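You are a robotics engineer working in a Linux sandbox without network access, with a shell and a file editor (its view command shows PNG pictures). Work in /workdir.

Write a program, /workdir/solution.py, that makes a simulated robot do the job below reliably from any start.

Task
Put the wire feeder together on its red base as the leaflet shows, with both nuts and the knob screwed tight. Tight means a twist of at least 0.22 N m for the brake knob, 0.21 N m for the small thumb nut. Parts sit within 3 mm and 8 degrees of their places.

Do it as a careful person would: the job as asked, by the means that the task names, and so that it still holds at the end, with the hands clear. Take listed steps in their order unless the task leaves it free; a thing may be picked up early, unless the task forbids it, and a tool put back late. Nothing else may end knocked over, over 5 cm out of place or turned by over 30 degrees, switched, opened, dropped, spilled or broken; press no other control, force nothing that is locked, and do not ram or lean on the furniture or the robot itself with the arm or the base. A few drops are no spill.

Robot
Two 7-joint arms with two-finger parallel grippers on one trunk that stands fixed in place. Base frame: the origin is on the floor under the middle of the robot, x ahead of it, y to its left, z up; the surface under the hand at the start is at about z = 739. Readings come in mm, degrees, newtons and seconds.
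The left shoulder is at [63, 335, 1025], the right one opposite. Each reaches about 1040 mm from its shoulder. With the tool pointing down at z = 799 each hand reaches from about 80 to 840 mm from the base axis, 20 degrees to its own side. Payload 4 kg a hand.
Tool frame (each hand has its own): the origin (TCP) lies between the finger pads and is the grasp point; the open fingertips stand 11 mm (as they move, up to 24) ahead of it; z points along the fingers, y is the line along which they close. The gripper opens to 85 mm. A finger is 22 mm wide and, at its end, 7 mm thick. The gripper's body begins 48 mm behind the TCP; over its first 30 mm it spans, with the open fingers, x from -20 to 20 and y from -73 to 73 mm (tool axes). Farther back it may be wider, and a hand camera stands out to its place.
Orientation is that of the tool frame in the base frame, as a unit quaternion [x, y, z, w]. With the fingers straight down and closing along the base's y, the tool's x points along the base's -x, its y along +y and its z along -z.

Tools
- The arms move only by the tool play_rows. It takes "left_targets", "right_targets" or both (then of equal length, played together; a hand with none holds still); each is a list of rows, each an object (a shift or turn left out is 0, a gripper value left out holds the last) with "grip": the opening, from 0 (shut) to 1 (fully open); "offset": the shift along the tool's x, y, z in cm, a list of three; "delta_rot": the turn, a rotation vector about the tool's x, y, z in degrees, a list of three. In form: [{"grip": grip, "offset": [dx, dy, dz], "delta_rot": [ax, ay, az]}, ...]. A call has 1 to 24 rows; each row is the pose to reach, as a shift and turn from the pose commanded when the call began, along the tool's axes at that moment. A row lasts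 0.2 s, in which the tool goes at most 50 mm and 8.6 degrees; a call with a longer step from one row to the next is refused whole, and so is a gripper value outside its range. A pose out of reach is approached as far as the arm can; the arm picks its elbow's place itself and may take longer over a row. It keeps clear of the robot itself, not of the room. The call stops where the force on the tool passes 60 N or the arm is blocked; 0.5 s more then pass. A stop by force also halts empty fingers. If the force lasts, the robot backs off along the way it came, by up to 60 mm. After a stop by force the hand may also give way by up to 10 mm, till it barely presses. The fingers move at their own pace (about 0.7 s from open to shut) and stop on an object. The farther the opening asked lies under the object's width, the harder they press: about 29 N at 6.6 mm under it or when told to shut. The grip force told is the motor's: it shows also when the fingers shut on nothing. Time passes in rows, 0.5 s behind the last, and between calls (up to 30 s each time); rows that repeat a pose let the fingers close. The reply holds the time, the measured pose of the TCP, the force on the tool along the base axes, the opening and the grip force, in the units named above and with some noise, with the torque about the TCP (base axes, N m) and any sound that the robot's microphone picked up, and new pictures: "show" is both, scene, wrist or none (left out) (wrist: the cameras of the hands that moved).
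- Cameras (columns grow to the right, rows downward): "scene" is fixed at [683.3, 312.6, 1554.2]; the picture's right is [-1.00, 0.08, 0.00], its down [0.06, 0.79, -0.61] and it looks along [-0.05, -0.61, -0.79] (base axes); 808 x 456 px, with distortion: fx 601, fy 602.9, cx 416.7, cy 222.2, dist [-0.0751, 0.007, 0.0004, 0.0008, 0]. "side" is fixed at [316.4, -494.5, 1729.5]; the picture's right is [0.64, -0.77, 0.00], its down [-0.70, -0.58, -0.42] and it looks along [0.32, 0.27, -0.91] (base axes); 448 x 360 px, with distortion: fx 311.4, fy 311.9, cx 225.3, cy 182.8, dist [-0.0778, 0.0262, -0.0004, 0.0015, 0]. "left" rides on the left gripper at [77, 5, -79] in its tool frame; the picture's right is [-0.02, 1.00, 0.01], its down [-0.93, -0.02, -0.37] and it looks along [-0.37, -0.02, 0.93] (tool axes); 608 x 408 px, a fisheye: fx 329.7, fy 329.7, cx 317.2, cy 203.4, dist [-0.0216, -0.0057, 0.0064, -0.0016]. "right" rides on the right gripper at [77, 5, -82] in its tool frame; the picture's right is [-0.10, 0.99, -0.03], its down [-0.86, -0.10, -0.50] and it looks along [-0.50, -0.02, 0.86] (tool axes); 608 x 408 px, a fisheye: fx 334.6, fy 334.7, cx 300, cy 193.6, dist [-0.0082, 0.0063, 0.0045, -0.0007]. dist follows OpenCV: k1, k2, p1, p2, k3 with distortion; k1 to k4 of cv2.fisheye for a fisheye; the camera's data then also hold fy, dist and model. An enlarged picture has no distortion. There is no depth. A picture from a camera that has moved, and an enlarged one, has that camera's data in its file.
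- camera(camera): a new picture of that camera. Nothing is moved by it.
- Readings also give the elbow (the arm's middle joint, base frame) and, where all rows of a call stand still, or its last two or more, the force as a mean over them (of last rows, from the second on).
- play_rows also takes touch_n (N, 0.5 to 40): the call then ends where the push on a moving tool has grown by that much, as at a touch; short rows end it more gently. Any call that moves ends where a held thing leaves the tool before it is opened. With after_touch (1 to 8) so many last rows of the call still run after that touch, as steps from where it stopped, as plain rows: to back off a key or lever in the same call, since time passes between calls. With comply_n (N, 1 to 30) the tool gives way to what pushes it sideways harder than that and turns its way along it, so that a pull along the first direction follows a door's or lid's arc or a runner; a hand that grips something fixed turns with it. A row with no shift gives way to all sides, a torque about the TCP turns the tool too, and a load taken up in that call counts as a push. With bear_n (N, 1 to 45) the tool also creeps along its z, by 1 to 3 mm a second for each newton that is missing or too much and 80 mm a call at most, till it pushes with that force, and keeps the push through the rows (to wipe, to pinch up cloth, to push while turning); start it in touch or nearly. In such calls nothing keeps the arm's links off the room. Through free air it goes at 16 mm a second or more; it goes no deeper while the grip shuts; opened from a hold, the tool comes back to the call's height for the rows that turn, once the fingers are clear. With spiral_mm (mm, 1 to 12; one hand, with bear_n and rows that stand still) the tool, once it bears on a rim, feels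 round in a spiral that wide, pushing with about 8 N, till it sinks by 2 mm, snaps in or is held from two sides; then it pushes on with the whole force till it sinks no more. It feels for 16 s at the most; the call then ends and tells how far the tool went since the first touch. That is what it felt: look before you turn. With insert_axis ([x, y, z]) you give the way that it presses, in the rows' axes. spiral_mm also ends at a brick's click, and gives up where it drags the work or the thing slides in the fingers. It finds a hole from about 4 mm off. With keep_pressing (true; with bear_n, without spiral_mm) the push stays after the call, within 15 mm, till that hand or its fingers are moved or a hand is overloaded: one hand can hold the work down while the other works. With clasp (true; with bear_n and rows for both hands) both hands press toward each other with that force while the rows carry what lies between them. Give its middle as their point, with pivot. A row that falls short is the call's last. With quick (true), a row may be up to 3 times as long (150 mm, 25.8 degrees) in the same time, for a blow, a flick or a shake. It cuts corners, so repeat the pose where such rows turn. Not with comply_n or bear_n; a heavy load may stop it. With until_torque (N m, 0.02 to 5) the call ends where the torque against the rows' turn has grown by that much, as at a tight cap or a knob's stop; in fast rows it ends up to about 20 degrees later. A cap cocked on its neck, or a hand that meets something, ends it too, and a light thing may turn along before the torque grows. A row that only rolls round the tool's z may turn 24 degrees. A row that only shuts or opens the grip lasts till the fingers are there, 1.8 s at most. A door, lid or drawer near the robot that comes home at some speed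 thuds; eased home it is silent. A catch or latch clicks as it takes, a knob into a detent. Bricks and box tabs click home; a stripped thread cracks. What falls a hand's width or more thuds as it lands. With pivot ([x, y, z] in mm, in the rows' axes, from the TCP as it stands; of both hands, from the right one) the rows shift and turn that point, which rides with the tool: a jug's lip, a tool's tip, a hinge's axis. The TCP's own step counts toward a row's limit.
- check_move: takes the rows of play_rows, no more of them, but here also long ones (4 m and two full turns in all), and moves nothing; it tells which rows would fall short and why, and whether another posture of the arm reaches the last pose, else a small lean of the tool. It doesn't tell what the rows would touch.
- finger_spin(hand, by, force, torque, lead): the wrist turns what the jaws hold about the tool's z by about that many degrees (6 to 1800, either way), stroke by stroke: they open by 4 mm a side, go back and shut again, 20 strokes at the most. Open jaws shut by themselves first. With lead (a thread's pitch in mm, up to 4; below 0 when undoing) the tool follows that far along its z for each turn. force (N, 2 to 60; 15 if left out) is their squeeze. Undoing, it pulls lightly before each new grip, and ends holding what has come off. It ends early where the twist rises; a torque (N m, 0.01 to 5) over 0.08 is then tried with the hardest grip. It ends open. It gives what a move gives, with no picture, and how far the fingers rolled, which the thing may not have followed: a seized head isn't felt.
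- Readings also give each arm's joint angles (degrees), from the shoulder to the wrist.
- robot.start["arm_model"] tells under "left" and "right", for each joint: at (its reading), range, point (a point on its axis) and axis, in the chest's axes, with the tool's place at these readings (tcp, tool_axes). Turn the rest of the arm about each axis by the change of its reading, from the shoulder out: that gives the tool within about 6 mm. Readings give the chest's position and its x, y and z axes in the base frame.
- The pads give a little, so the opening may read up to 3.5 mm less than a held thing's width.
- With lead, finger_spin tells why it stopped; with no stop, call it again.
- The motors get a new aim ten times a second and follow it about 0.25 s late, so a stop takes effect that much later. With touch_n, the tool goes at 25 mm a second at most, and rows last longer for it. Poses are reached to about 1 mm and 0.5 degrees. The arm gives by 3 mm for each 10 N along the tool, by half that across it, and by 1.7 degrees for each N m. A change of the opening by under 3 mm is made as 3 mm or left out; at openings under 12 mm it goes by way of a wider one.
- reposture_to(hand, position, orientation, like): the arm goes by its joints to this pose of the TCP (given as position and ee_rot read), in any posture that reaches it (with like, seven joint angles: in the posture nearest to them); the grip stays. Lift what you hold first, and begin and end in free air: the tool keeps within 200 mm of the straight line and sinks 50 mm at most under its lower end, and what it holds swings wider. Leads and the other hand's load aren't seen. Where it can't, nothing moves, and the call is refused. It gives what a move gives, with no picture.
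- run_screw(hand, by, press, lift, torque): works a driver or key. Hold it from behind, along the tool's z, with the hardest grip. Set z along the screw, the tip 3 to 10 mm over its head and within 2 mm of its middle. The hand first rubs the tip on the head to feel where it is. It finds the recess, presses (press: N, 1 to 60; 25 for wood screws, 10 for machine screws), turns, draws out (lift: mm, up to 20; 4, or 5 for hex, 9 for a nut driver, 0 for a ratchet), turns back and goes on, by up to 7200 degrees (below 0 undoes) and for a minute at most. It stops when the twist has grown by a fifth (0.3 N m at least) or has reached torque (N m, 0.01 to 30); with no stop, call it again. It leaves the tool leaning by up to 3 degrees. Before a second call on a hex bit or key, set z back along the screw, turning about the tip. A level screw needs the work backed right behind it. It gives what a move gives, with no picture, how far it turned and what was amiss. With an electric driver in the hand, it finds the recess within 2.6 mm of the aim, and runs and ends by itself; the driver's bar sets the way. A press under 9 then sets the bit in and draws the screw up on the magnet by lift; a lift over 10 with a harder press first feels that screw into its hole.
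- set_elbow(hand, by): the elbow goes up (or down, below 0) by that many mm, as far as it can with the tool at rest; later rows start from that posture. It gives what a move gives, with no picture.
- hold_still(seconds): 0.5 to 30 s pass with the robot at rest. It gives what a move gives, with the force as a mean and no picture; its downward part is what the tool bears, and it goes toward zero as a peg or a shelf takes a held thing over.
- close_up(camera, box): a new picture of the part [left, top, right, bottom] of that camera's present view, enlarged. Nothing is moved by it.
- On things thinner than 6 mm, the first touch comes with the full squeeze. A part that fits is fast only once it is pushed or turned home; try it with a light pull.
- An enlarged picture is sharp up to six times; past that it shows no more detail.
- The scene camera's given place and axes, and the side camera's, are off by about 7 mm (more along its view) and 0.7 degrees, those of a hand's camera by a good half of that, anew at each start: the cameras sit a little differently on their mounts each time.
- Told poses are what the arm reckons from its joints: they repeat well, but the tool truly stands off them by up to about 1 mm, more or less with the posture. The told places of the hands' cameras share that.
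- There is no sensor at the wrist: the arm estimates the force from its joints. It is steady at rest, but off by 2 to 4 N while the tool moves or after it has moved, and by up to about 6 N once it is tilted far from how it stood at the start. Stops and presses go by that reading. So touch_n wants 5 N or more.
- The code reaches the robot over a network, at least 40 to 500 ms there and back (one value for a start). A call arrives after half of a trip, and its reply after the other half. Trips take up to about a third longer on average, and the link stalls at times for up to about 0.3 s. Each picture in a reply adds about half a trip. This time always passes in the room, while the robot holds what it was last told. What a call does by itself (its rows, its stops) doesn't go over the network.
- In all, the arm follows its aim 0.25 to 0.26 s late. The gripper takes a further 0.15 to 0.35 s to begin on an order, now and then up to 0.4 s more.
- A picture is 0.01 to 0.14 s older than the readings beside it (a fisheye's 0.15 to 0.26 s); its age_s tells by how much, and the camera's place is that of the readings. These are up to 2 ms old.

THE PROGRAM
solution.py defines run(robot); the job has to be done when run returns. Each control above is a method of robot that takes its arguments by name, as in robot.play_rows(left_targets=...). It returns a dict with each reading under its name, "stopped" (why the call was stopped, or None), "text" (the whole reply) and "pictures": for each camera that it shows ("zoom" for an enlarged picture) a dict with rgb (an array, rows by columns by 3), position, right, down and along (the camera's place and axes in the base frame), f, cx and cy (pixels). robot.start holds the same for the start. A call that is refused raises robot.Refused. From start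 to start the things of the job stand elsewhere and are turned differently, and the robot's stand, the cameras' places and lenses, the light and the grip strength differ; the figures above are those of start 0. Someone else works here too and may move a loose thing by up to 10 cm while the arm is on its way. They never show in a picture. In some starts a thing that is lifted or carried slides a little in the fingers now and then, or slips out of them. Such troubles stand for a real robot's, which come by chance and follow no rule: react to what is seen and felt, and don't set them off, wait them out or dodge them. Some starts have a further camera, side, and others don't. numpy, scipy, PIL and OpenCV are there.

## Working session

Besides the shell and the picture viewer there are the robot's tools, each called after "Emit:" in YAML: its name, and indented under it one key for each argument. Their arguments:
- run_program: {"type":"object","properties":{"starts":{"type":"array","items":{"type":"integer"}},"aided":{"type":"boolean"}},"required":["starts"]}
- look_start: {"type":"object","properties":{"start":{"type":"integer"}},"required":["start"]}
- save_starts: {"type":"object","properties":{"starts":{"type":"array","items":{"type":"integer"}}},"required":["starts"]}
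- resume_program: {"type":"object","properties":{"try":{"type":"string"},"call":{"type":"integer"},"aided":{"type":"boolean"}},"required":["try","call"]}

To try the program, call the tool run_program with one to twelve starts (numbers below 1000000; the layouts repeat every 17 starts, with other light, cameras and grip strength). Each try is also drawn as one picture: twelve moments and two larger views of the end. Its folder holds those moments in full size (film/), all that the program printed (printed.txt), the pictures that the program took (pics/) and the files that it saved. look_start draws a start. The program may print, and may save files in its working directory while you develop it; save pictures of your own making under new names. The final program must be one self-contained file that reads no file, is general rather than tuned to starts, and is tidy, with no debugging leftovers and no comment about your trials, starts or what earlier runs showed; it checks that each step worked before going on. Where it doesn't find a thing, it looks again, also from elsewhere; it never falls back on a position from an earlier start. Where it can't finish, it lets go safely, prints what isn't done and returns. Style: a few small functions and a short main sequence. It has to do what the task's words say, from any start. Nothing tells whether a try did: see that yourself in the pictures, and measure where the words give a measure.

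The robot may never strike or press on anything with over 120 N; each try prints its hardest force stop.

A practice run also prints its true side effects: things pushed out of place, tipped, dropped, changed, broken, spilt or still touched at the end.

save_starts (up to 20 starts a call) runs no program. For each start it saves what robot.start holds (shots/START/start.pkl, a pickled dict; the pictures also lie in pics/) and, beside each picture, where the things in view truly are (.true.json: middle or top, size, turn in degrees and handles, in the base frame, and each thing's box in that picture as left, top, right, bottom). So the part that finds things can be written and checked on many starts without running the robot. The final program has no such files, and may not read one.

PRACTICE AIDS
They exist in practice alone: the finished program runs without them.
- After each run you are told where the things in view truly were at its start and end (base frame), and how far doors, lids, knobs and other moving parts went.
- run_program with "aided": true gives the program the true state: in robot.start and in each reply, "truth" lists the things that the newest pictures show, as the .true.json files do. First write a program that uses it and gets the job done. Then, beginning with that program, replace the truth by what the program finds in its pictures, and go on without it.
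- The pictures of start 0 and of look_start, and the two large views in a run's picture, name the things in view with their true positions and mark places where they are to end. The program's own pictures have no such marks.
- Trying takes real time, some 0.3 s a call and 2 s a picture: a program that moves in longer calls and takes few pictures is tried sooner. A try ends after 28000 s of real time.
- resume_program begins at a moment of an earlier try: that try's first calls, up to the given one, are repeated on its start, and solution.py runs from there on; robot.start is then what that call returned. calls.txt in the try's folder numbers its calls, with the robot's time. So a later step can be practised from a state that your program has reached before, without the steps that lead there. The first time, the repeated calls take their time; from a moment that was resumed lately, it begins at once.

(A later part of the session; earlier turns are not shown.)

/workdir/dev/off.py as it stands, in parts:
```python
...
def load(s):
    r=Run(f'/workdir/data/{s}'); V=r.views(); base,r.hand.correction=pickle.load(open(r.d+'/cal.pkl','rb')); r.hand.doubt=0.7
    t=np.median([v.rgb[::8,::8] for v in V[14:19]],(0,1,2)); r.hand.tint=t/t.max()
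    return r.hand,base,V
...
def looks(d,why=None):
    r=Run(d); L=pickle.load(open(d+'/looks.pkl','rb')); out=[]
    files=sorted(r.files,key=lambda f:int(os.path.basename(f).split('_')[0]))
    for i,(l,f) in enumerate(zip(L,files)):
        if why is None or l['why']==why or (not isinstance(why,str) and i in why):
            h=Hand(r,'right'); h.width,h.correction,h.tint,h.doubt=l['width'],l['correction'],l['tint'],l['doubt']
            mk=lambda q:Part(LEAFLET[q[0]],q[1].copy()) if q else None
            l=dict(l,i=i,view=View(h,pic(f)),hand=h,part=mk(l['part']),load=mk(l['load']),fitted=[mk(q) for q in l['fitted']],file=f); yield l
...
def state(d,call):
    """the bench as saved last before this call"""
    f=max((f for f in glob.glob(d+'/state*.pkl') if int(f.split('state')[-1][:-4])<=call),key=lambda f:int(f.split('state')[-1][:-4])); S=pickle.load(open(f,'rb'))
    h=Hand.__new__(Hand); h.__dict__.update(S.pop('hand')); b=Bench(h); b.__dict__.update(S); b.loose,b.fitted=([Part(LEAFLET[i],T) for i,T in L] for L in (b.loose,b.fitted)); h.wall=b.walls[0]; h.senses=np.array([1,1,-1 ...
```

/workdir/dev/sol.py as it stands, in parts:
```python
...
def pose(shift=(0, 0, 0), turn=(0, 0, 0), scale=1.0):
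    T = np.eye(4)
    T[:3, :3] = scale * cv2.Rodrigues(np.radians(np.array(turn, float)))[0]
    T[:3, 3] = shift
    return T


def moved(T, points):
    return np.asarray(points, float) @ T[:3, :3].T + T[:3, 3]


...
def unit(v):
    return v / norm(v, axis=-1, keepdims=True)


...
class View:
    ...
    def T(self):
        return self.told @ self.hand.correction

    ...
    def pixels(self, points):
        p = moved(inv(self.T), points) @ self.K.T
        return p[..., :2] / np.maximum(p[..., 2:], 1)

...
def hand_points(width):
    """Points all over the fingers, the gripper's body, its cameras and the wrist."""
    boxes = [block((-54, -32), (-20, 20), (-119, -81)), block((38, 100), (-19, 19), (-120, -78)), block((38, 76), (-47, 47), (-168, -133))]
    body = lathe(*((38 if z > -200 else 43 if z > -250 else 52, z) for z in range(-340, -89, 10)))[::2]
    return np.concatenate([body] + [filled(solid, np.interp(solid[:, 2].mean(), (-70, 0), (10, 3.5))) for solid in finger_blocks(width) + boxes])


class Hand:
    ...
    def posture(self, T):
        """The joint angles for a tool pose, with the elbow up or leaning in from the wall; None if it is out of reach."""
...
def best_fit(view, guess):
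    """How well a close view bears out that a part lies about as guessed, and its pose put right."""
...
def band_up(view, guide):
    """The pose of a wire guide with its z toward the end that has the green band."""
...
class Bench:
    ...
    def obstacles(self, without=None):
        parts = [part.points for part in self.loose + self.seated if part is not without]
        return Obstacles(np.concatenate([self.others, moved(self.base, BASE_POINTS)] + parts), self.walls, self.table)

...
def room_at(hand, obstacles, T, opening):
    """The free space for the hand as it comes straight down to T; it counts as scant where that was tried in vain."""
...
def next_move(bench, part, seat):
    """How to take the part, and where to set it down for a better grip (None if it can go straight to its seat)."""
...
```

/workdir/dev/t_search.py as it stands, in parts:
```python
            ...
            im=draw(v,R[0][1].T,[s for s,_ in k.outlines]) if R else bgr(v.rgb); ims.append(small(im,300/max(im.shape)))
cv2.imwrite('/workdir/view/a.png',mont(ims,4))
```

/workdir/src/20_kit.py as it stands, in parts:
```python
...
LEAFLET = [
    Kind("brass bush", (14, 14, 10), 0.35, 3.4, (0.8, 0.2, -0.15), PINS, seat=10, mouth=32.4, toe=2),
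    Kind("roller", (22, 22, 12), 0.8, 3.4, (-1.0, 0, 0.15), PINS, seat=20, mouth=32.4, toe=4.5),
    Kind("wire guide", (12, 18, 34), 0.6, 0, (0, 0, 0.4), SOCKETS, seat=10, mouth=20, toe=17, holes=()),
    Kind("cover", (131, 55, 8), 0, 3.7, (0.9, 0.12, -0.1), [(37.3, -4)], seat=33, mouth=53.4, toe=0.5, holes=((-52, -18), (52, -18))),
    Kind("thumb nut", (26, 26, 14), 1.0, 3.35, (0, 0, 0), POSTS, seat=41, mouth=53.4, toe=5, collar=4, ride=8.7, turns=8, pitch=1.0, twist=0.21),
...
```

```bash
cd /workdir && sed -n 1,200p runs/043_start50/log.txt | cut -c1-200 | awk 'NR>30' | head -90; cat runs/043_start50/printed.txt; ls runs/043_start50
```

```text
c104 z27 base d [-0. 0.07] -0.0 sup [0.74 0.4 0.73 0.94 0.98 0.98 0.98 0.9 0.98] True
c106 z28 height 0.17 sup [0.88 0.77] True
c106 z28 BRASS BUSH (37.3, 11.5)
c110 z29 inspect [521.74 118.86] moved [-0.26 -0.14] up 1 sup [0.9 0.81] True
c110 z29 take tilt 0 bank 0 open 14.0 q [44. 61. 0. 58. -0. 62. 0.]
c111 z29 .glide reach_down off [0.16 -0.06 -0.43] rot [0.11 0.04 -0.02] F [-0.6, 1.9, -1.6] q3 -0.4
c112 z29 .glide reach_down off [-0.14 -0.06 0.31] rot [0.11 0.04 -0.02] F [0.1, 1.3, -2.5] q3 -0.4
c114 z29 .glide take off [0.26 -0.46 0.71] rot [0.11 0.04 -0.02] F [1.3, 2.4, -4.0] q3 -0.5
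c117 z30 base d [-0.26 -0.05] -0.12 sup [0.88 0.44 0.62 0.94 0.82 0.94 0.98 0.98 0.98 0.98 0.78] True
c119 z31 load d [0. -0.34 0.48] [0. -0. 0.] sup [0.99 0.91] w -0.3 None
c120 z31 .glide put_on off [-0.16 0.18 0.5] rot [-0.24 0.08 0.34] F [0.1, 1.8, -3.9] q3 1.0
c122 z31 .glide glide_to off [-0.42 0.41 0.7] rot [-0.23 -0.03 0.32] F [0.2, 1.4, 1.1] q3 0.9
c122 z31 .glide level_to off [-0.42 0.41 0.7] rot [-0.23 -0.03 0.32] F [0.2, 1.4, 1.1] q3 0.9
c122 z31 put_on: over seat -0.5
c124 z31 .glide let_go off [-0.12 0.21 0.5] rot [-0.23 -0.03 0.32] F [-0.3, 2.4, -4.4] q3 0.9
c126 z32 base d [0.06 -0.11] -0.03 sup [0.85 0.44 0.5 0.86 0.78 0.9 0.98 0.98 0.98 0.98 0.94] True
c128 z33 height -0.83 sup [0.81 0.74] True
c128 z33 BRASS BUSH (57.3, -11.5)
c132 z34 inspect [748.2 -428.16] moved [0.2 -0.16] up 1 sup [0.88 0.87] True
c132 z34 take tilt 0 bank 0 open 14.0 q [-8. 70. 0. 37. -0. 73. -136.]
c133 z34 .glide reach_down off [0.1 -0.04 -0.53] rot [0.18 0.18 -0.08] F [0.2, 2.8, -2.7] q3 1.4
c134 z34 .glide reach_down off [-0.2 -0.04 -0.39] rot [0.29 0.21 -0.08] F [1.3, 0.9, -2.1] q3 1.5
c136 z34 .glide take off [-0. 0.16 0.11] rot [0.18 0.18 -0.08] F [0.5, 2.5, -4.4] q3 1.9
c139 z35 base d [-0.16 0.24] -0.02 sup [0.93 0.39 0.64 0.94 0.96 0.98 0.98 0.98] True
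c141 z36 load d [0. -0.39 -0.53] [0. -0. -0.] sup [0.99 0.97] w 0.1 None
c142 z36 .glide put_on off [0.09 0.12 0.51] rot [-0.11 -0.04 -0.15] F [0.3, 1.4, -0.4] q3 -0.6
c144 z36 .glide glide_to off [0.6 0.06 1.7] rot [-0.11 -0.04 -0.17] F [-0.8, 1.6, 1.5] q3 -0.7
c144 z36 .glide level_to off [0.6 0.06 1.7] rot [-0.11 -0.04 -0.17] F [-0.8, 1.6, 1.5] q3 -0.7
c144 z36 put_on: over seat 0.5
c146 z36 .glide let_go off [-0.4 -0.14 0.3] rot [-0.11 -0.04 -0.17] F [-0.4, 1.7, -2.2] q3 -1.1
c148 z37 base d [0.17 0.05] 0.02 sup [0.94 0.26 0.55 0.9 0.97 0.98 0.98 0.98] True
c150 z38 height 0.97 sup [0.41 0.83] True
c150 z38 BRASS BUSH (77.3, 11.5)
c154 z39 inspect [743.61 -84.56] moved [-0.39 -0.56] up 1 sup [0.92 0.76] True
c154 z39 take tilt 10 bank 0 open 14.0 q [18. 67. -0. 45. -4. 59. 21.]
c155 z39 .glide reach_down off [-0.48 0.34 -0.07] rot [0.05 0.07 0.07] F [0.8, 2.1, -0.5] q3 -0.7
c156 z39 .glide reach_down off [-0.28 0.24 -0.03] rot [-0.07 0.02 0.2] F [0.9, 3.1, -1.9] q3 -0.8
c158 z39 .glide take off [-0.28 0.04 0.57] rot [0.04 0.05 0.21] F [0.3, 1.5, -1.7] q3 -0.8
c158 z39 set_down [686.79 -120. 749.79] 1
c160 z39 .glide set_down off [-0.56 -0.3 0.37] rot [-0.18 0.2 0.3] F [1.4, 1.7, -1.6] q3 0.7
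c161 z39 .glide set_down off [0.04 0.1 -0.03] rot [-0.18 0.2 0.3] F [1.6, 2.1, -2.1] q3 0.7
c163 z39 .glide let_go off [-0.24 -0.39 0.13] rot [-0.23 -0.04 -0.05] F [0.9, 2.0, -3.0] q3 0.8
c167 z40 inspect [687.03 -120.34] moved [0.23 -0.34] up 1 sup [0.83 0.84] True
c167 z40 take tilt 0 bank 0 open 14.0 q [18. 63. 0. 52. 0. 65. 0.]
c168 z40 .glide reach_down off [-0.33 -0.36 0.17] rot [0.15 -0.21 -0.09] F [0.9, 2.0, -1.9] q3 0.9
c169 z40 .glide reach_down off [-0.13 -0.56 -0.09] rot [0.15 -0.21 -0.09] F [-0.2, 2.5, -3.0] q3 0.9
c171 z40 .glide take off [0.07 -0.36 0.21] rot [0.08 0.24 -0.09] F [1.6, 1.5, -2.9] q3 0.8
c174 z41 base d [-0.04 0.06] -0.02 sup [0.94 0.4 0.7 0.9 0.93 0.95 0.96 0.98 0.98] True
c176 z42 load d [0. -0.33 0.68] [-0. 0. -0.] sup [0.91 0.91] w 0.1 None
c177 z42 .glide put_on off [0.06 0.31 -0.] rot [0.23 -0.12 0.22] F [0.2, 1.4, -1.1] q3 0.6
c178 z42 stop: play_rows stopped in row 6 (right hand): the held thing left the tool [581.9 -279.2 802.8] [-0.1 1.6 -1.7] w 0.0
c178 z42 .glide level_to off [0.49 0.13 22.19] rot [0.11 -0.11 0.2] F [-0.1, 1.6, -1.7] q3 0.6
c178 z42 SETBACK the brass bush is not in the fingers [0.94 0.4 0.7 0.9 0.93 0.95 0.96 0.98 0.98] [0.91 0.91]
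c179 z42 .glide level_to off [-0.7 -0.1 0.2] rot [0.11 -0. 0.] F [0.0, 2.4, -3.1] q3 0.6
c223 z56 survey base [548.92 -203.59 744.22] -75.24 1.0533 parts roller(388,-80) roller(667,-285) roller(567,-446) roller(744,-187) roller(696,96) guide(712,-279) guide(723,25) cover(413,-345) nut(705
c223 z56 hunt brass bush strangers 0.08(186,-148) 0.07(202,-314)
c238 z61 search [577. -311.] 5 views: 0.82 [582. -279.] up 10.8 lean 1
c253 z66 search [549. -204.] 5 views: 0.62 [538. -153.] up 7.5 lean 79
c268 z71 search [521. -97.] 5 views: 0.65 [542. -156.] up 9.1 lean 91
c285 z76 search [783. -337.] 5 views: 0.6 [804. -322.] up 42.1 lean 89
c300 z81 search [798. -139.] 5 views: 0.59 [831. -182.] up 79.7 lean 84
c315 z86 search [781. -385.] 5 views: 0.56 [807. -323.] up 37.3 lean 111
c330 z91 search [796. -184.] 5 views: 0.62 [816. -217.] up 55.8 lean 101
c345 z96 search [790. -103.] 5 views: 0.61 [811. -137.] up 47.3 lean 74
c345 z96 BRASS BUSH (77.3, 11.5)
c349 z97 inspect [581.77 -279.22] moved [0.22 0.12] up 1 sup [0.87 0.74] True
c349 z97 SLIDE [35.69 -4.7] tilt 15
c351 z97 .glide reach_down off [0.29 0.01 0.44] rot [0.11 -0. -0.14] F [0.8, 0.8, -3.6] q3 1.9
c352 z97 stop: play_rows stopped in row 4 (right hand): the force on the tool changed by as much as was asked [586.8 -280. 805.1] [0.8 1.6 -3.7] w 0.0
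c352 z97 .glide reach_down off [0.69 0.01 13.29] rot [0.11 -0. -0.14] F [0.8, 1.6, -3.7] q3 2.0
c352 z97 SETBACK the fingers met something over the brass bush [0.62] [0.39]
c353 z97 .glide level_to off [-0.3 -0.4 0.1] rot [-0. -0. -0.] F [0.6, 1.7, -2.3] q3 1.0
c397 z111 survey base [548.95 -203.63 744.22] -75.23 1.0533 parts roller(388,-80) roller(567,-446) roller(667,-285) roller(744,-187) roller(697,96) guide(712,-279) guide(723,25) cover(413,-345) nut(70
c397 z111 hunt brass bush strangers 0.18(1216,489) 0.15(1119,380) 0.14(1154,-810) 0.14(1090,-248)
c412 z116 search [577. -311.] 5 views: 0.82 [582. -279.] up 10.9 lean 1
c427 z121 search [549. -204.] 5 views: 0.62 [539. -153.] up 7.6 lean 80
c442 z126 search [521. -97.] 5 views: 0.64 [541. -156.] up 8.8 lean 92
c442 z126 search [1052. -308.] 0 views:
c457 z131 search [784. -292.] 5 views: 0.56 [804. -323.] up 40.5 lean 102
c472 z136 search [782. -361.] 5 views: 0.57 [806. -323.] up 37.4 lean 112
c487 z141 search [798. -137.] 5 views: 0.63 [830. -183.] up 76.8 lean 89
c502 z146 search [796. -180.] 5 views: 0.65 [830. -182.] up 80.1 lean 113
c502 z146 BRASS BUSH (77.3, 11.5)
c506 z147 inspect [581.6 -279.23] moved [0.05 0.08] up 1 sup [0.86 0.79] True
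c506 z147 SLIDE [28.56 21.92] tilt 15
c508 z147 .glide reach_down off [0.15 -0.31 -0.38] rot [-0.17 -0.21 0.05] F [1.7, 1.4, -2.2] q3 1.9
c509 z147 stop: play_rows stopped in row 4 (right hand): the force on the tool changed by as much as was asked [586.4 -280.3 805.1] [2.1 1.1 -0.9] w 0.0
c509 z147 .glide reach_down off [0.45 -0.31 13.22] rot [-0.17 -0.21 0.05] F [2.1, 1.1, -0.9] q3 2.0
c509 z147 SETBACK the fingers met something over the brass bush [0.6] [0.42]
c510 z147 .glide level_to off [-0.2 -0.5 -0.7] rot [-0. -0. -0.] F [3.7, 0.6, -2.5] q3 1.0
Setback: the brass bush is not in the fingers.
Setback: the fingers met something over the brass bush.
Setback: the fingers met something over the brass bush.
Setback: the fingers met something over the brass bush.
Setback: the hand cannot get at the brass bush.
Setback: the hand cannot get at the brass bush.
Setback: the fingers met something over the brass bush.
Setback: the hand cannot get at the brass bush.
Setback: the hand cannot get at the brass bush.
Setback: the hand cannot get at the brass bush.
Giving up: the brass bush could not be fitted.
Not done: brass bush, roller, roller, roller, roller, roller, wire guide, wire guide, cover, thumb nut, thumb nut, cork ring, spool, pressure ring, brake knob
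fitted 4 calls 1503 time 4147.2 elbow 134
cal.pkl
calls.txt
film
film.png
log.txt
looks.pkl
pics
printed.txt
solution.py
start.pkl
state106.pkl
state1078.pkl
state1130.pkl
state1236.pkl
state128.pkl
state1281.pkl
state1371.pkl
state1420.pkl
state1497.pkl
state150.pkl
state223.pkl
state345.pkl
state397.pkl
state502.pkl
state554.pkl
state61.pkl
state646.pkl
state699.pkl
state789.pkl
state83.pkl
state838.pkl
state928.pkl
state973.pkl
```

```bash
cd /workdir && sed -n 84,152p src/40_hand.py; cat dev/mess.py; python3 dev/lg.py '043_start52' | grep -v SOUND | head -60
```

```text
        return nudged(T, (*(unit(arm) * min(0, reach - norm(arm))), max(0, z - T[2, 3])), -straighten * tilt)

    def sweep(self, start, end):
        """The tool's poses between two postures."""
        count = math.ceil((abs(end - start) * (1, 1, 1, 1, 0.5, 0.5, 0.15)).max() / 1.5)
        return map(self.tool_at, np.linspace(start, end, count + 1)[1:])

    def route(self, joints, goal, is_free, splits=3):
        """Poses through which the arm can swing from this posture to the goal; None if it finds none."""
        start, end = self.tool_at(joints), self.posture(goal)
        if end is None or not is_free(goal):
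            return None
        if all(T[2, 3] > min(start[2, 3], goal[2, 3]) - 25 and is_free(T) for T in self.sweep(joints, end)):
            return [goal]
        straight, swung = start @ pose(*np.divide(way_between(start, goal), 2)), self.tool_at((joints + end) / 2)
        for middle in (straight, lifted(swung, straight[2, 3] - swung[2, 3])) if splits else ():
            first = self.route(joints, middle, is_free, splits - 1)
            if second := first and self.route(self.posture(middle), goal, is_free, splits - 1):
                return first + second
        return None

    def swing_to(self, T, splits=2):
        """A long move, made by the joints so that the elbow stays up and off the walls."""
        joints = self.posture(T)
        if joints is None or splits < 0:
            raise Setback("the arm finds no way")
        try:
            self.note(self.robot.reposture_to(hand=self.side, position=T[:3, 3].tolist(), like=joints.tolist(),
                                              orientation=Rotation.from_matrix(T[:3, :3]).as_quat().tolist()))
        except self.robot.Refused:
            self.swing_to(self.tool_at((self.joints + joints) / 2), splits - 1)
            self.swing_to(T, splits - 1)
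        self.aim = self.T if self.stopped else T
        if self.stopped:
            raise Setback(f"the arm was stopped: {self.stopped}")

    def park(self):
        self.swing_to(self.rest)

    def play(self, rows, **options):
        self.note(self.robot.play_rows(**{self.side + "_targets": rows}, **options))
        step = pose(10 * np.array(rows[-1].get("offset", (0, 0, 0))), rows[-1].get("delta_rot", (0, 0, 0)))
        self.aim = self.T if self.stopped else self.aim @ step

    def glide_to(self, T, step=25.0, rest=0, **options):
        """A straight move by `step` mm a row, with `rest` rows of standstill at its end."""
        shift, turn = way_between(self.aim, T)
        count = max(math.ceil(max(norm(shift) / step, norm(turn) / 6)), 1)
        shares = np.minimum(np.arange(1, count + rest + 1) / count, 1)
        self.play([{"offset": (shift * s / 10).round(2).tolist(), "delta_rot": (turn * s).round(1).tolist()}
                   for s in shares[:24]], **options)
        if len(shares) > 24 and not self.stopped:
            self.glide_to(T, step, rest, **options)

    def level_to(self, z, **options):
        self.glide_to(lifted(self.aim, z - self.aim[2, 3]), **options)

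    def feel_for_hole(self):
        """Feels round in a spiral, pressing lightly; True if the tool sank."""
        before = self.T[2, 3]
        self.play([{}] * 10, bear_n=8, spiral_mm=2)
        self.aim = nudged(self.aim, (self.T - self.aim)[:3, 3])
        return self.T[2, 3] < before - 1.5

    def keep_elbow_in(self):
        """Raises the elbow again once it has sagged toward the wall, as it does when the tool is rolled to and fro."""
        if self.joints[2] < -20:
            self.note(self.robot.set_elbow(hand=self.side, by=150))


# ---- development only: lays parts on other faces / lets them fall, to practise the recovery
_fit = fit_part; _messed = set(); _rng = None
class _Hold(Hold): landing_tilt = 0
def _turn(bench, part, want):
    for _ in range(2):
        ob = bench.obstacles(without=part); move = None
        for hold in holds(bench.hand, ob, part, Leeway((55, 48, -35, -42))):
            t = math.degrees(math.asin(hold.T[2, 0])); hold = _Hold(**hold.__dict__); hold.landing_tilt = tilt = t - math.copysign(90, t)
            if round((tool_pose((0, 0, 0), 0, tilt) @ hold.load.T)[2, 2]) == want:
                placed = next(set_downs(bench, ob, hold), None)
                if placed: move = hold, placed; break
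        if not move: return None
        bench.travel(lifted(hold.T, HOVER), hold.opening)
        if _ == 0: bench.inspect(part)
    take(bench, part, hold); set_down(bench, placed); return placed
def fit_part(bench, kind, place):
    global _rng
    _rng = _rng or np.random.default_rng(int(bench.base[0, 3] * 1000))
    parts = [p for p in bench.loose if p.kind is kind]
    if (kind, place) not in _messed and parts:
        _messed.add((kind, place)); part = min(parts, key=lambda p: norm(p.T[:3, 3] - bench.hand.shoulder))
        if _rng.random() < _P[LEAFLET.index(kind)]:
            how = _rng.choice([h for h in _HOW if h in ("base", "toss") or (h == "side" and len(kind.faces) > 1) or (h == "over" and (kind.collar or not kind.holes))] or [None])
            if how: _log("MESS", how, kind.name)
            if how in ("base", "toss"):
                seat = pose((*place, kind.seat + kind.half[2])); fetch(bench, part, seat)
                if how == "base":
                    xy = _rng.uniform((-130, -60), (130, 60)); _log("MESS at", xy)
                    T = lifted(bench.hold.tool(bench.base @ seating(bench, bench.hold, seat)), over_base(bench, kind))
                    bench.travel(nudged(T, bench.base[:3, :2] @ (xy - place)))
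                else: bench.hand.glide_to(lifted(bench.hand.aim, 25) @ pose(turn=(*_rng.uniform(-15, 15, 2), 0)))
                bench.hand.grip(85); bench.hold = None; raise Setback("mess")
            elif how:
                part = _turn(bench, part, 0)
                if part and how == "over": _turn(bench, part, -1)
                raise Setback("mess")
    return _fit(bench, kind, place)
== 043_start52
  BUSH c109 z29 SETBACK the brass bush is not where it was seen [0.12 0.11] [0.12 0.13]
  ROLLER c303 z73 put_on: over seat 1.02
  GUIDE c392 z92 take tilt 55 bank 0 open 8.0 q [14. 81. 0. 33. -44. 15. 50.]
  GUIDE c394 z92 SETBACK the fingers met something over the wire guide [0.44] [0.39]
  GUIDE c444 z107 take tilt 55 bank 0 open 14.0 q [14. 81. -0. 33. -44. 15. 50.]
  GUIDE c446 z107 stop: row 11: TOUCH [966.1 -39.4 793.8] [1.9 1. 2.7] w 32.3
  GUIDE c446 z107 SETBACK the fingers met something over the wire guide [0.72] [0.39]
  GUIDE c497 z122 take tilt 55 bank 0 open 14.0 q [14. 81. -0. 33. -44. 15. 50.]
  GUIDE c499 z122 stop: row 11: TOUCH [966.4 -39.3 794.] [2.5 2.4 3.] w 32.3
  GUIDE c499 z122 SETBACK the fingers met something over the wire guide [0.68] [0.41]
  GUIDE c550 z137 take tilt 55 bank 0 open 8.0 q [14. 81. -0. 33. -44. 15. 50.]
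  GUIDE c552 z137 SETBACK the fingers met something over the wire guide [0.7] [0.55]
  GUIDE c603 z152 take tilt 55 bank 0 open 8.0 q [14. 81. -0. 33. -44. 15. 50.]
  GUIDE c605 z152 stop: row 11: TOUCH [965.8 -39.1 790.] [1.8 0.7 3.] w 25.6
  GUIDE c605 z152 SETBACK the fingers met something over the wire guide [0.67] [0.42]
  GUIDE c654 z167 take tilt 48 bank 0 open 15.4 q [18. 84. -0. 21. -2. 27. 3.]
  NUT c799 z180 screwed True calls 9 grip 33.2
  NUT c908 z186 screwed True calls 12 grip 33.3
  SPOOL c988 z199 base d [1.65 -0.18] -0.1 sup [0.91 0.78 0.82] True
  KNOB c1140 z209 screwed True calls 9 grip 33.5
  KNOB c1148 z211 END cpu 211 fitted 19
```

```bash
cd /workdir && python3 - <<'E'
import glob,re,collections,numpy as np
D=collections.defaultdict(list)
for f in glob.glob('runs/04[0-3]*/log.txt'):
    head=''
    for l in open(f):
        w=l.split(' ',2)[-1]
        if re.match(r'[A-Z ]+ \(',w): head=w.split(' (')[0]
        if 'over seat' in w: D[head].append(float(w.split()[-1]))
for k,v in D.items(): print(k,len(v),np.percentile(v,[0,10,50,90,100]).round(1))
print(sorted(D['PRESSURE RING']))
E
```

```text
BRASS BUSH 94 [-0.8 -0.5  0.2  1.1  1.6]
ROLLER 86 [-0.9 -0.3  0.2  0.6  1.4]
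WIRE GUIDE 32 [-0.5 -0.3  0.3  0.8  1.2]
COVER 15 [-1.3 -0.2  1.1  1.7  2.6]
THUMB NUT 30 [5.  5.5 7.1 8.1 8.7]
CORK RING 15 [-0.4 -0.3  0.1  0.8  1.2]
SPOOL 15 [-0.4 -0.1  0.2  0.6  0.6]
PRESSURE RING 15 [-0.5 -0.3  0.2  0.7  1.1]
BRAKE KNOB 15 [6.2 6.9 8.2 8.9 9.1]
[-0.48, -0.33, -0.14, -0.09, -0.06, 0.0, 0.02, 0.17, 0.17, 0.2, 0.25, 0.3, 0.49, 0.86, 1.06]
```

```bash
cd /workdir && awk '{c=substr($1,2)+0} (c>=384&&c<=396)||(c>=440&&c<=447)||(c>=546&&c<=553)||(c>=650&&c<=662)' runs/043_start52/log.txt | cut -c1-220; grep -n "^39[2-4]\b" runs/043_start52/calls.txt | cut -c1-300; ls runs | grep -E "start(1|35|52)$"
```

```text
c385 z91 height -0.33 sup [0.74] True
c385 z91 WIRE GUIDE (121.3, 0.0)
c390 z92 inspect [982.82 -30.53] moved [-0.18 -0.53] up 1 sup [1.] True
c392 z92 take tilt 55 bank 0 open 8.0 q [14. 81. 0. 33. -44. 15. 50.]
c393 z92 .glide reach_down off [0.2 -0.08 0.09] rot [0.13 0. -0.07] F [2.5, 1.2, 3.5] q3 -1.9
c394 z92 .glide reach_down off [0.7 0.12 9.94] rot [-0.3 -0.57 -0.5] F [-3.2, 1.3, 11.9] q3 -3.3
c394 z92 SETBACK the fingers met something over the wire guide [0.44] [0.39]
c395 z92 .glide level_to off [0.21 -0.38 0.] rot [-0.01 0.13 -0.13] F [1.1, 0.9, 2.3] q3 0.8
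c443 z107 inspect [982.91 -30.43] moved [-0.09 -0.43] up 1 sup [1.] True
c444 z107 take tilt 55 bank 0 open 14.0 q [14. 81. -0. 33. -44. 15. 50.]
c445 z107 .glide reach_down off [0.02 0.11 -0.11] rot [0.14 0.17 -0.15] F [2.3, 0.7, 3.6] q3 -2.1
c446 z107 stop: play_rows stopped in row 11 (right hand): the force on the tool changed by as much as was asked [966.1 -39.4 793.8] [1.9 1. 2.7] w 32.3
c446 z107 .glide reach_down off [0.92 0.11 13.24] rot [-0.19 -0.39 -0.53] F [1.9, 1.0, 2.7] q3 -3.6
c446 z107 SETBACK the fingers met something over the wire guide [0.72] [0.39]
c447 z107 .glide level_to off [-0.2 0.5 -0.8] rot [0. 0. -0.] F [2.7, 0.8, 1.1] q3 0.6
c548 z137 inspect [982.76 -30.32] moved [-0.24 -0.32] up 1 sup [1.] True
c550 z137 take tilt 55 bank 0 open 8.0 q [14. 81. -0. 33. -44. 15. 50.]
c551 z137 .glide reach_down off [0.47 0.31 -0.11] rot [0.02 0.24 0.03] F [1.0, 1.9, 3.4] q3 -1.8
c552 z137 .glide reach_down off [0.47 0.01 9.44] rot [-0.46 -0.35 -0.56] F [-4.5, 1.0, 12.3] q3 -3.3
c552 z137 SETBACK the fingers met something over the wire guide [0.7] [0.55]
c553 z137 .glide level_to off [0.07 0.21 -0.2] rot [0.05 -0.12 -0.14] F [2.8, 1.6, 2.6] q3 0.0
c650 z166 survey base [542.99 -264.86 749.61] -0.79 0.9573 parts guide(983,-30) cover(723,-393) nut(842,-181) nut(605,-172) ring(383,-464) spool(786,-72) ring(555,-475) knob(794,-284)
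c650 z166 WIRE GUIDE (121.3, 0.0)
c654 z167 inspect [982.83 -30.34] moved [-0.17 -0.34] up 1 sup [1.] True
c654 z167 take tilt 48 bank 0 open 15.4 q [18. 84. -0. 21. -2. 27. 3.]
c655 z167 .glide reach_down off [-0.06 0.05 0.17] rot [0.07 0.13 0.21] F [2.5, 1.9, 3.0] q3 -0.2
c656 z167 .glide reach_down off [-0.26 0.05 0.32] rot [-0.07 0. 0.01] F [2.1, 2.4, 4.4] q3 0.0
c658 z167 .glide take off [-0.16 -0.05 0.32] rot [-0.07 0. 0.01] F [1.7, 1.1, 1.4] q3 0.1
c658 z167 set_down [710.9 -160. 766.19] 1
c660 z167 .glide set_down off [0.09 -0.23 0.02] rot [-0.29 0.05 -0.18] F [1.9, 1.2, 2.3] q3 -0.6
c661 z167 .glide set_down off [-0.01 0.07 0.22] rot [-0.29 0.05 -0.18] F [2.1, 1.2, 2.3] q3 -0.6
392:392 746.5 s reposture_to
393:393 748.0 s play_rows
394:394 750.9 s play_rows
005_start1
014_start1
018_start1
019_start1
030_start35
031_start35
043_start52
```

```bash
cd /workdir && cat > /tmp/a.py <<'E'
import sys; sys.path.insert(0,'dev')
from off import *
d='/workdir/runs/043_start52'
b=state(d,390)
g=min((p for p in b.loose if p.kind is LEAFLET[2]),key=lambda p:-p.T[0,3])
L=list(looks(d,[92]))[0]
g.T=band_up(L['view'],best_fit(L['view'],L['part'])[1])
ob=b.obstacles(without=g)
seat=pose((121.3,0,27))
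hold,st=next_move(b,g,seat)
print(hold.T, hold.opening, b.hand.posture(hold.T), room_at(b.hand,ob,hold.T,hold.opening), b.table)
P=moved(hold.T,hand_points(round(hold.opening)))
print('lowest', P[P[:,2].argmin()], hand_points(round(hold.opening))[P[:,2].argmin()])
import matplotlib; matplotlib.use('Agg')
import matplotlib.pyplot as plt
f,a=plt.subplots(1,2,figsize=(14,7))
o=b.others; o=o[norm(o[:,:2]-g.T[:2,3],axis=1)<400]
s=a[0].scatter(o[:,0],o[:,1],c=o[:,2]-b.table,s=6,cmap='jet'); plt.colorbar(s)
Q=P[P[:,2]<b.table+130]
a[0].scatter(Q[:,0],Q[:,1],c=Q[:,2]-b.table,s=1,cmap='gray',vmax=200); a[0].axis('equal')
a[1].imshow(Image.open(sorted(glob.glob(d+'/film/*'))[0]))
plt.savefig('view/a.png',dpi=80)
E
python3 /tmp/a.py; cat src/60_room.py; ls runs/043_start52/film; python3 -c "
import json;t=json.load(open('shots/1/pics/000_scene.true.json'));t=t['things'] if isinstance(t,dict) else t
for x in t: print({k:v for k,v in x.items() if k in('name','centre','size','turn','top','middle')})" | cut -c1-150 | head -40
```

```text
[[  0.51   0.46   0.73 965.1 ]
 [  0.26  -0.89   0.37 -39.62]
 [  0.82   0.    -0.57 780.56]
 [  0.     0.     0.     1.  ]] 25.231775447223754 [ 14.42  81.21   0.    33.45 -43.81  15.09  50.17] 3.249747719897853 749.6107744576532
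lowest [982.66 -44.66 757.8 ] [-11.    12.5   23.97]
# ---------------------------------------------------------------- what is in the way

AMPLE = 13.0


def relief(views, table):
    """Points on the edges of all that stands on the table: along each ray, the level at which the views agree."""
    eye = pose(np.mean([view.eye for view in views], 0), (180, 0, 0)) @ pose(turn=(0, 32, 0))
    P, size, details = np.array([[260, 0, 300], [0, 260, 380], [0, 0, 1]]) @ inv(eye)[:3], (580, 840), []
    for view in views:
        detail = blurred(view.shade, 1.0) - blurred(view.shade, 2.2)
        details.append(view.clear * detail / np.sqrt(blurred(detail ** 2, 3) + 0.005 ** 2))
    levels = table + np.arange(-20, 300, 4)
    best, usual, level, picture = np.zeros((4, *size[::-1]), np.float32)
    for z in levels:
        count, total, power = np.zeros((3, *size[::-1]), np.float32)
        for view, detail in zip(views, details):
            H = view.from_plane(z) @ inv(np.c_[P[:, :2], P[:, 2] * z + P[:, 3]])
            layer = warped(detail, H, size)
            count += layer != 0
            total += layer
            power += layer ** 2
        agreement = blurred((total ** 2 - power) / np.maximum(count - 1, 1), 2) / (blurred(power, 2) + 0.05 * count + 0.3)
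        usual += np.maximum(agreement, 0) / len(levels)
        better = agreement > best
        best[better], level[better], picture[better] = agreement[better], z, (total / (count + 0.01))[better]
    sure = np.where((best > 0.55) & (usual < 0.4 * best), level, 0).astype(np.int16)
    cv2.filterSpeckles(sure, 0, 90, 5)
    v, u = np.nonzero((sure > 0) & (np.hypot(*np.gradient(picture)) > 0.45))
    rays = np.c_[u, v, np.ones(len(u))] @ inv(P[:, :3]).T
    points = eye[:3, 3] + rays * ((level[v, u] - eye[2, 3]) / rays[:, 2])[:, None]
    return points[np.unique(points // 3, axis=0, return_index=True)[1]]


def walls_in(points, table, base):
    """The walls along the table's right and far edges, as rows (a, b, c) with a x + b y + c > 0 on this side."""
    edges = points[abs(points[:, 2] - table) < 10, :2]
    right, lines = edges[edges[:, 1] < base[1, 3] - 100], []
    for angle in np.radians(np.arange(-30, 30, 0.25)):
        inward = np.array([-math.sin(angle), math.cos(angle)])
        counts, offsets = np.histogram(right @ inward, np.arange(-1500, 500, 2))
        counts = np.convolve(counts, np.ones(5), "same")
        lines.append((counts.max(), *inward, -offsets[counts.argmax()] - 3))
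    _, a, b, c = max(lines)
    return np.array([[a, b, c], [-b, a, np.percentile(edges @ (b, -a), 99) - 10]])


def standing(points, table):
    """Those points that are joined to the table; the others are mismatches."""
    points = points[points[:, 2] > table + 6]
    cells = tuple(((points - points.min(0)) // 12).astype(int).T)
    grid = np.zeros(np.max(cells, 1) + 1, bool)
    grid[cells] = True
    groups = ndimage.label(grid, np.ones((3, 3, 3)))[0][cells]
    return points[np.isin(groups, groups[points[:, 2] < table + 45])]


class Obstacles:
    def __init__(self, points, walls, table):
        self.tree, self.walls, self.table = cKDTree(points), walls, table

    def distances(self, points, most):
        to_things = self.tree.query(points, distance_upper_bound=most)[0]
        to_walls = (points[:, :2] @ self.walls[:, :2].T + self.walls[:, 2]).min(1)
        return np.minimum(np.minimum(to_things, to_walls), most)

    def any_within(self, T, low, high):
        """Whether anything lies in a box that is given in the frame T."""
        near = moved(inv(T), self.tree.data[self.tree.query_ball_point(T[:3, 3], norm(np.subtract(high, low)))])
        return ((near > low) & (near < high)).all(1).any()

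    def room(self, T, shape):
        """The least free space round points that ride with the tool; those far up the hand need more."""
        points, margin = moved(T, shape), 0.04 * np.clip(10 - shape[:, 2], 0, 250)
        if (points[:, 2] - self.table < margin - 0.5).any():
            return -math.inf
        return min((self.distances(points, 30) - margin).min(), AMPLE)


00_0s.png
01_55s.png
02_144s.png
03_235s.png
04_380s.png
05_585s.png
06_809s.png
07_1060s.png
08_1312s.png
09_1620s.png
10_1993s.png
11_2373s.png
{'name': 'feeder base', 'centre': [542.0, -265.0, 784.0], 'size': [263.0, 86.0, 69.0]}
{'name': 'cork brake ring', 'centre': [383.0, -464.0, 754.0], 'size': [42.0, 42.0, 9.0]}
{'name': 'feed spool', 'centre': [786.0, -72.0, 764.0], 'size': [50.0, 50.0, 29.0]}
{'name': 'wide pressure ring', 'centre': [555.0, -475.0, 754.0], 'size': [34.0, 34.0, 9.0]}
{'name': 'brass bush', 'centre': [713.0, -129.0, 755.0], 'size': [13.0, 13.0, 10.0]}
{'name': 'grooved roller', 'centre': [887.0, -39.0, 756.0], 'size': [21.0, 21.0, 11.0]}
{'name': 'brass bush', 'centre': [696.0, -47.0, 755.0], 'size': [13.0, 13.0, 10.0]}
{'name': 'grooved roller', 'centre': [745.0, -508.0, 756.0], 'size': [21.0, 21.0, 11.0]}
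{'name': 'brass bush', 'centre': [743.0, -284.0, 755.0], 'size': [13.0, 13.0, 10.0]}
{'name': 'grooved roller', 'centre': [650.0, -158.0, 756.0], 'size': [21.0, 21.0, 11.0]}
{'name': 'brass bush', 'centre': [778.0, -419.0, 755.0], 'size': [13.0, 13.0, 10.0]}
{'name': 'grooved roller', 'centre': [461.0, -366.0, 756.0], 'size': [21.0, 21.0, 11.0]}
{'name': 'brass bush', 'centre': [658.0, -481.0, 755.0], 'size': [13.0, 13.0, 10.0]}
{'name': 'grooved roller', 'centre': [649.0, -385.0, 756.0], 'size': [21.0, 21.0, 11.0]}
{'name': 'wire guide', 'centre': [750.0, -203.0, 766.0], 'size': [11.0, 17.0, 33.0]}
{'name': 'wire guide', 'centre': [983.0, -30.0, 766.0], 'size': [11.0, 17.0, 33.0]}Traceback (most recent call last):
  File "/tmp/a.py", line 14, in <module>
    import matplotlib; matplotlib.use('Agg')
    ^^^^^^^^^^^^^^^^^
ModuleNotFoundError: No module named 'matplotlib'
```

```bash
cd /workdir && python3 - <<'E'
s=open('/tmp/a.py').read().split('import matplotlib;')[0]+'''
im=np.full((800,800,3),255,np.uint8); c=g.T[:2,3]-(90,40); k=2.0
px=lambda p:(int(400-(p[1]-c[1])*k),int(400-(p[0]-c[0])*k))
col=lambda z:tuple(int(v) for v in cv2.applyColorMap(np.uint8([[np.clip((z-b.table)*2.5,0,255)]]),cv2.COLORMAP_JET)[0,0])
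for p in sorted(ob.tree.data,key=lambda p:p[2]): cv2.circle(im,px(p),3,col(p[2]),-1)
for p in sorted(P[P[:,2]<b.table+100],key=lambda p:-p[2]): cv2.circle(im,px(p),1,col(p[2]),-1)
for z in range(0,101,10): cv2.putText(im,str(z),(5,20+2*z),0,0.5,col(b.table+z),2)
LL=[l for l in looks(d,range(93,107))]
v=max((l['view'] for l in LL),key=lambda v:-norm(v.pixels(np.array([[900,-60,b.table]]))[0]-np.array(v.rgb.shape[1::-1])/2))
u=v.pixels(np.array([[900,-60,b.table]]))[0].astype(int)
a=bgr(v.rgb)[max(0,u[1]-170):u[1]+170,max(0,u[0]-170):u[0]+170]
a=cv2.resize(a,(800*a.shape[1]//a.shape[0],800))
cv2.imwrite('view/a.png',np.hstack([im,a]))
'''
exec(s)
E
```

```text
[[  0.51   0.46   0.73 965.1 ]
 [  0.26  -0.89   0.37 -39.62]
 [  0.82   0.    -0.57 780.56]
 [  0.     0.     0.     1.  ]] 25.231775447223754 [ 14.42  81.21   0.    33.45 -43.81  15.09  50.17] 3.249747719897853 749.6107744576532
lowest [982.66 -44.66 757.8 ] [-11.    12.5   23.97]
```

View /workdir/view/a.png

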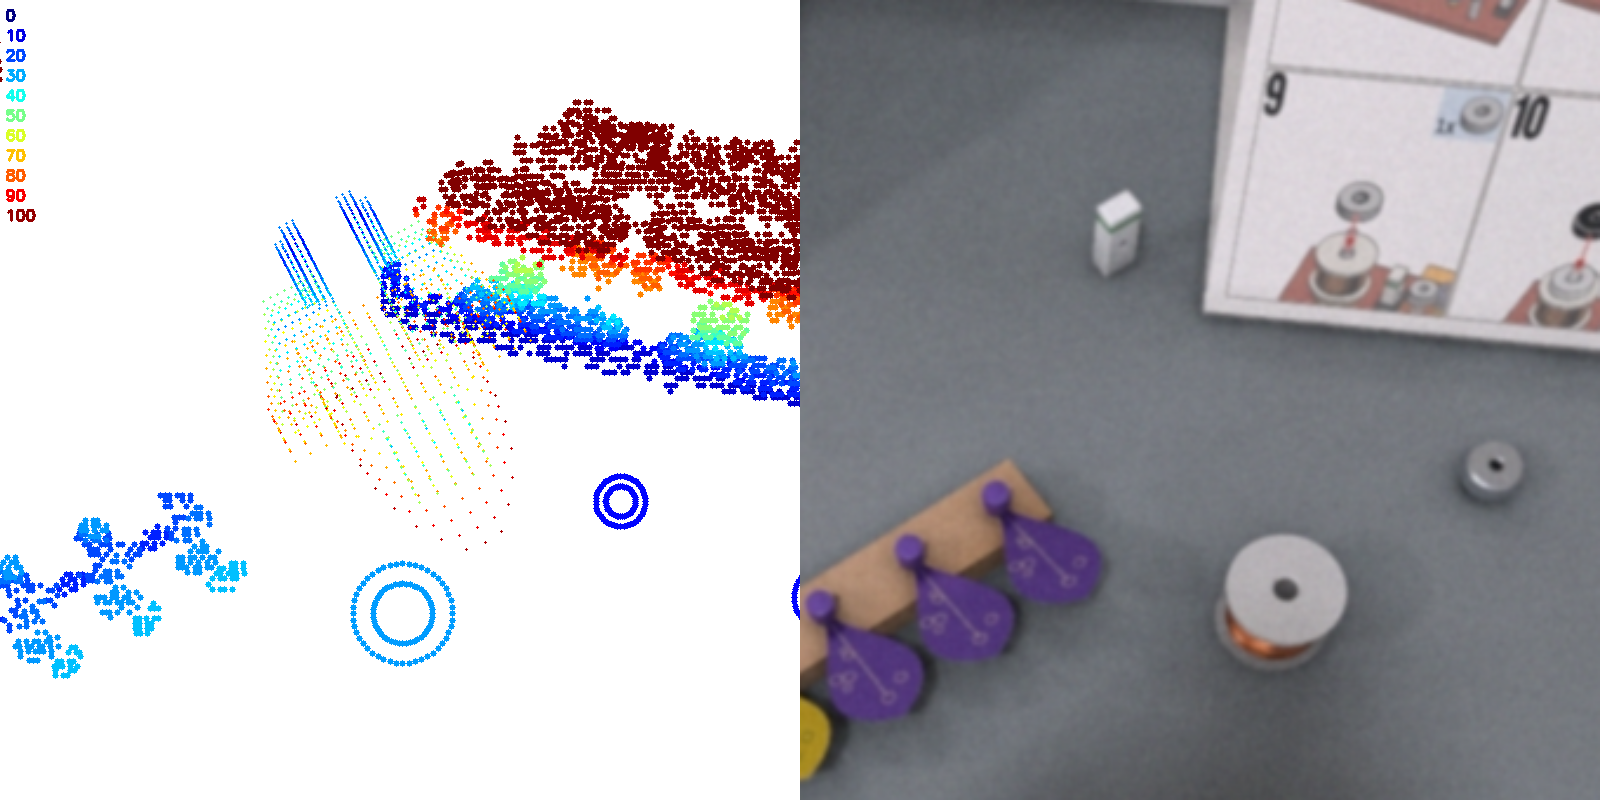

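```bash
cd /workdir && cat dev/t_plan.py && cat dev/both.sh && cat dev/ed.py && python3 - <<'E'
s=open('/tmp/a.py').read().split('import matplotlib;')[0]+'''
o=b.others; o=o[(o[:,2]>b.table+60)&(o[:,0]>850)]
c=o.mean(0)
for _ in range(4):
    n=np.linalg.svd(o-c,full_matrices=False)[2][2]; r=(o-c)@n; o=o[abs(r)<2.5*r.std()]; c=o.mean(0)
n*=np.sign(n[2]); print('leaflet plane',c,n,r.std(),len(o),len(b.others))
u=unit(np.cross(n,(0,0,1))); lo,hi=np.percentile((o-c)@u,[0.1,99.9]); Q=P[((P-c)@u>lo)&((P-c)@u<hi)]
print('hand depth behind the sheet', ((Q-c)@n).min(), 'as height', ((Q-c)@n).min()/n[2])
'''
exec(s)
E
```

```text
import sys; sys.path.insert(0,'/workdir/dev')
from off import *
cv2.setNumThreads(1)
ALL=pickle.load(open('/workdir/data/all.pkl','rb'))
def tilt_of(T): return round(math.degrees(math.asin(T[2,0])))
for s in map(int,sys.argv[2:]):
    t=time.process_time(); b=bench_of(s,sys.argv[1]=='f'); h=b.hand; out=[f'{time.process_time()-t:.0f}s']; t=time.process_time()
    def sw(T): h.aim=h.T=T; h.joints=h.posture(T); sw.n+=1
    h.swing_to=sw; h.grip=lambda w:setattr(h,'width',w); sw.n=0; sw(h.rest)
    for k in LEAFLET:
        P=[p for p in b.loose if p.kind is k]
        if len(P)!=len(k.places) or any(norm(ALL[s][k.name]-p.T[:2,3],axis=1).min()>4 for p in P): out.append(f'WRONG {k.name} {[p.T[:2,3] for p in P]}')
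        for place in k.places:
            seat=pose((*place,k.seat+k.half[2])); p=min([p for p in b.loose if p.kind is k],key=lambda p:norm(p.T[:2,3]-h.shoulder[:2]))
            try:
                while 1:
                    hold,placed=next_move(b,p,seat); T=hold.T; b.hold=None; b.travel(lifted(T,HOVER),hold.opening); room=b.obstacles(p).room(T,hand_points(round(hold.opening*(hold.width>0))))
                    if abs(tilt_of(T))>40 or room<9 or abs(hold.opening-hold.width-14)>2 or (k.name=='cover' and placed): out.append(f'{k.name[-5:]}({p.T[0,3]:.0f},{p.T[1,3]:.0f})t{tilt_of(T)} l{math.degrees(T[2,1]):.0f} r{room:.0f}'+(f' DRAG{apart(p.T,placed.T):.0f}' if not hold.width else f' p{hold.opening-hold.width:.0f}'))
                    if not hold.width: p.T=placed.T; continue
                    b.loose.remove(p); h.width=hold.width; b.hold=hold
                    if not placed: break
                    b.travel(lifted(hold.tool(placed.T),HOVER)); p=placed; b.loose.append(p)
                st=seating(b,hold,seat); b.travel(lifted(hold.tool(b.base@st),over_base(b,k)))
            except Setback as e:
                out.append(f'FAIL {k.name}({p.T[0,3]:.0f},{p.T[1,3]:.0f}) {str(e)[:16]}')
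                if p in b.loose: b.loose.remove(p)
            b.fitted.append(Part(k,seat))
    print(s,sw.n,f'{time.process_time()-t:.0f}s',' | '.join(out),flush=True)
#!/bin/sh
export OMP_NUM_THREADS=1 OPENBLAS_NUM_THREADS=1
(python3 "$@" 0 1 2 3 4 5 6 7 & python3 "$@" 8 9 10 11 12 13 14 15 16; wait) 2>&1 | sort -n -s -k1,1
def edit(p,*pairs):
    p='/workdir/'+p; s=open(p).read()
    for a,b in pairs:
        if isinstance(a,tuple):
            i=s.index(a[0]); j=s.index(a[1],i) if a[1] else len(s); s=s[:i]+b+s[j:]
        else:
            assert s.count(a)==1,(p,a,s.count(a)); s=s.replace(a,b)
    open(p,'w').write(s)
[[  0.51   0.46   0.73 965.1 ]
 [  0.26  -0.89   0.37 -39.62]
 [  0.82   0.    -0.57 780.56]
 [  0.     0.     0.     1.  ]] 25.231775447223754 [ 14.42  81.21   0.    33.45 -43.81  15.09  50.17] 3.249747719897853 749.6107744576532
lowest [982.66 -44.66 757.8 ] [-11.    12.5   23.97]
leaflet plane [ 999.23 -121.03  882.39] [-0.85  0.18  0.5 ] 4.043296 9168 16080
hand depth behind the sheet -38.14316993573108 as height -76.28152033456435
```

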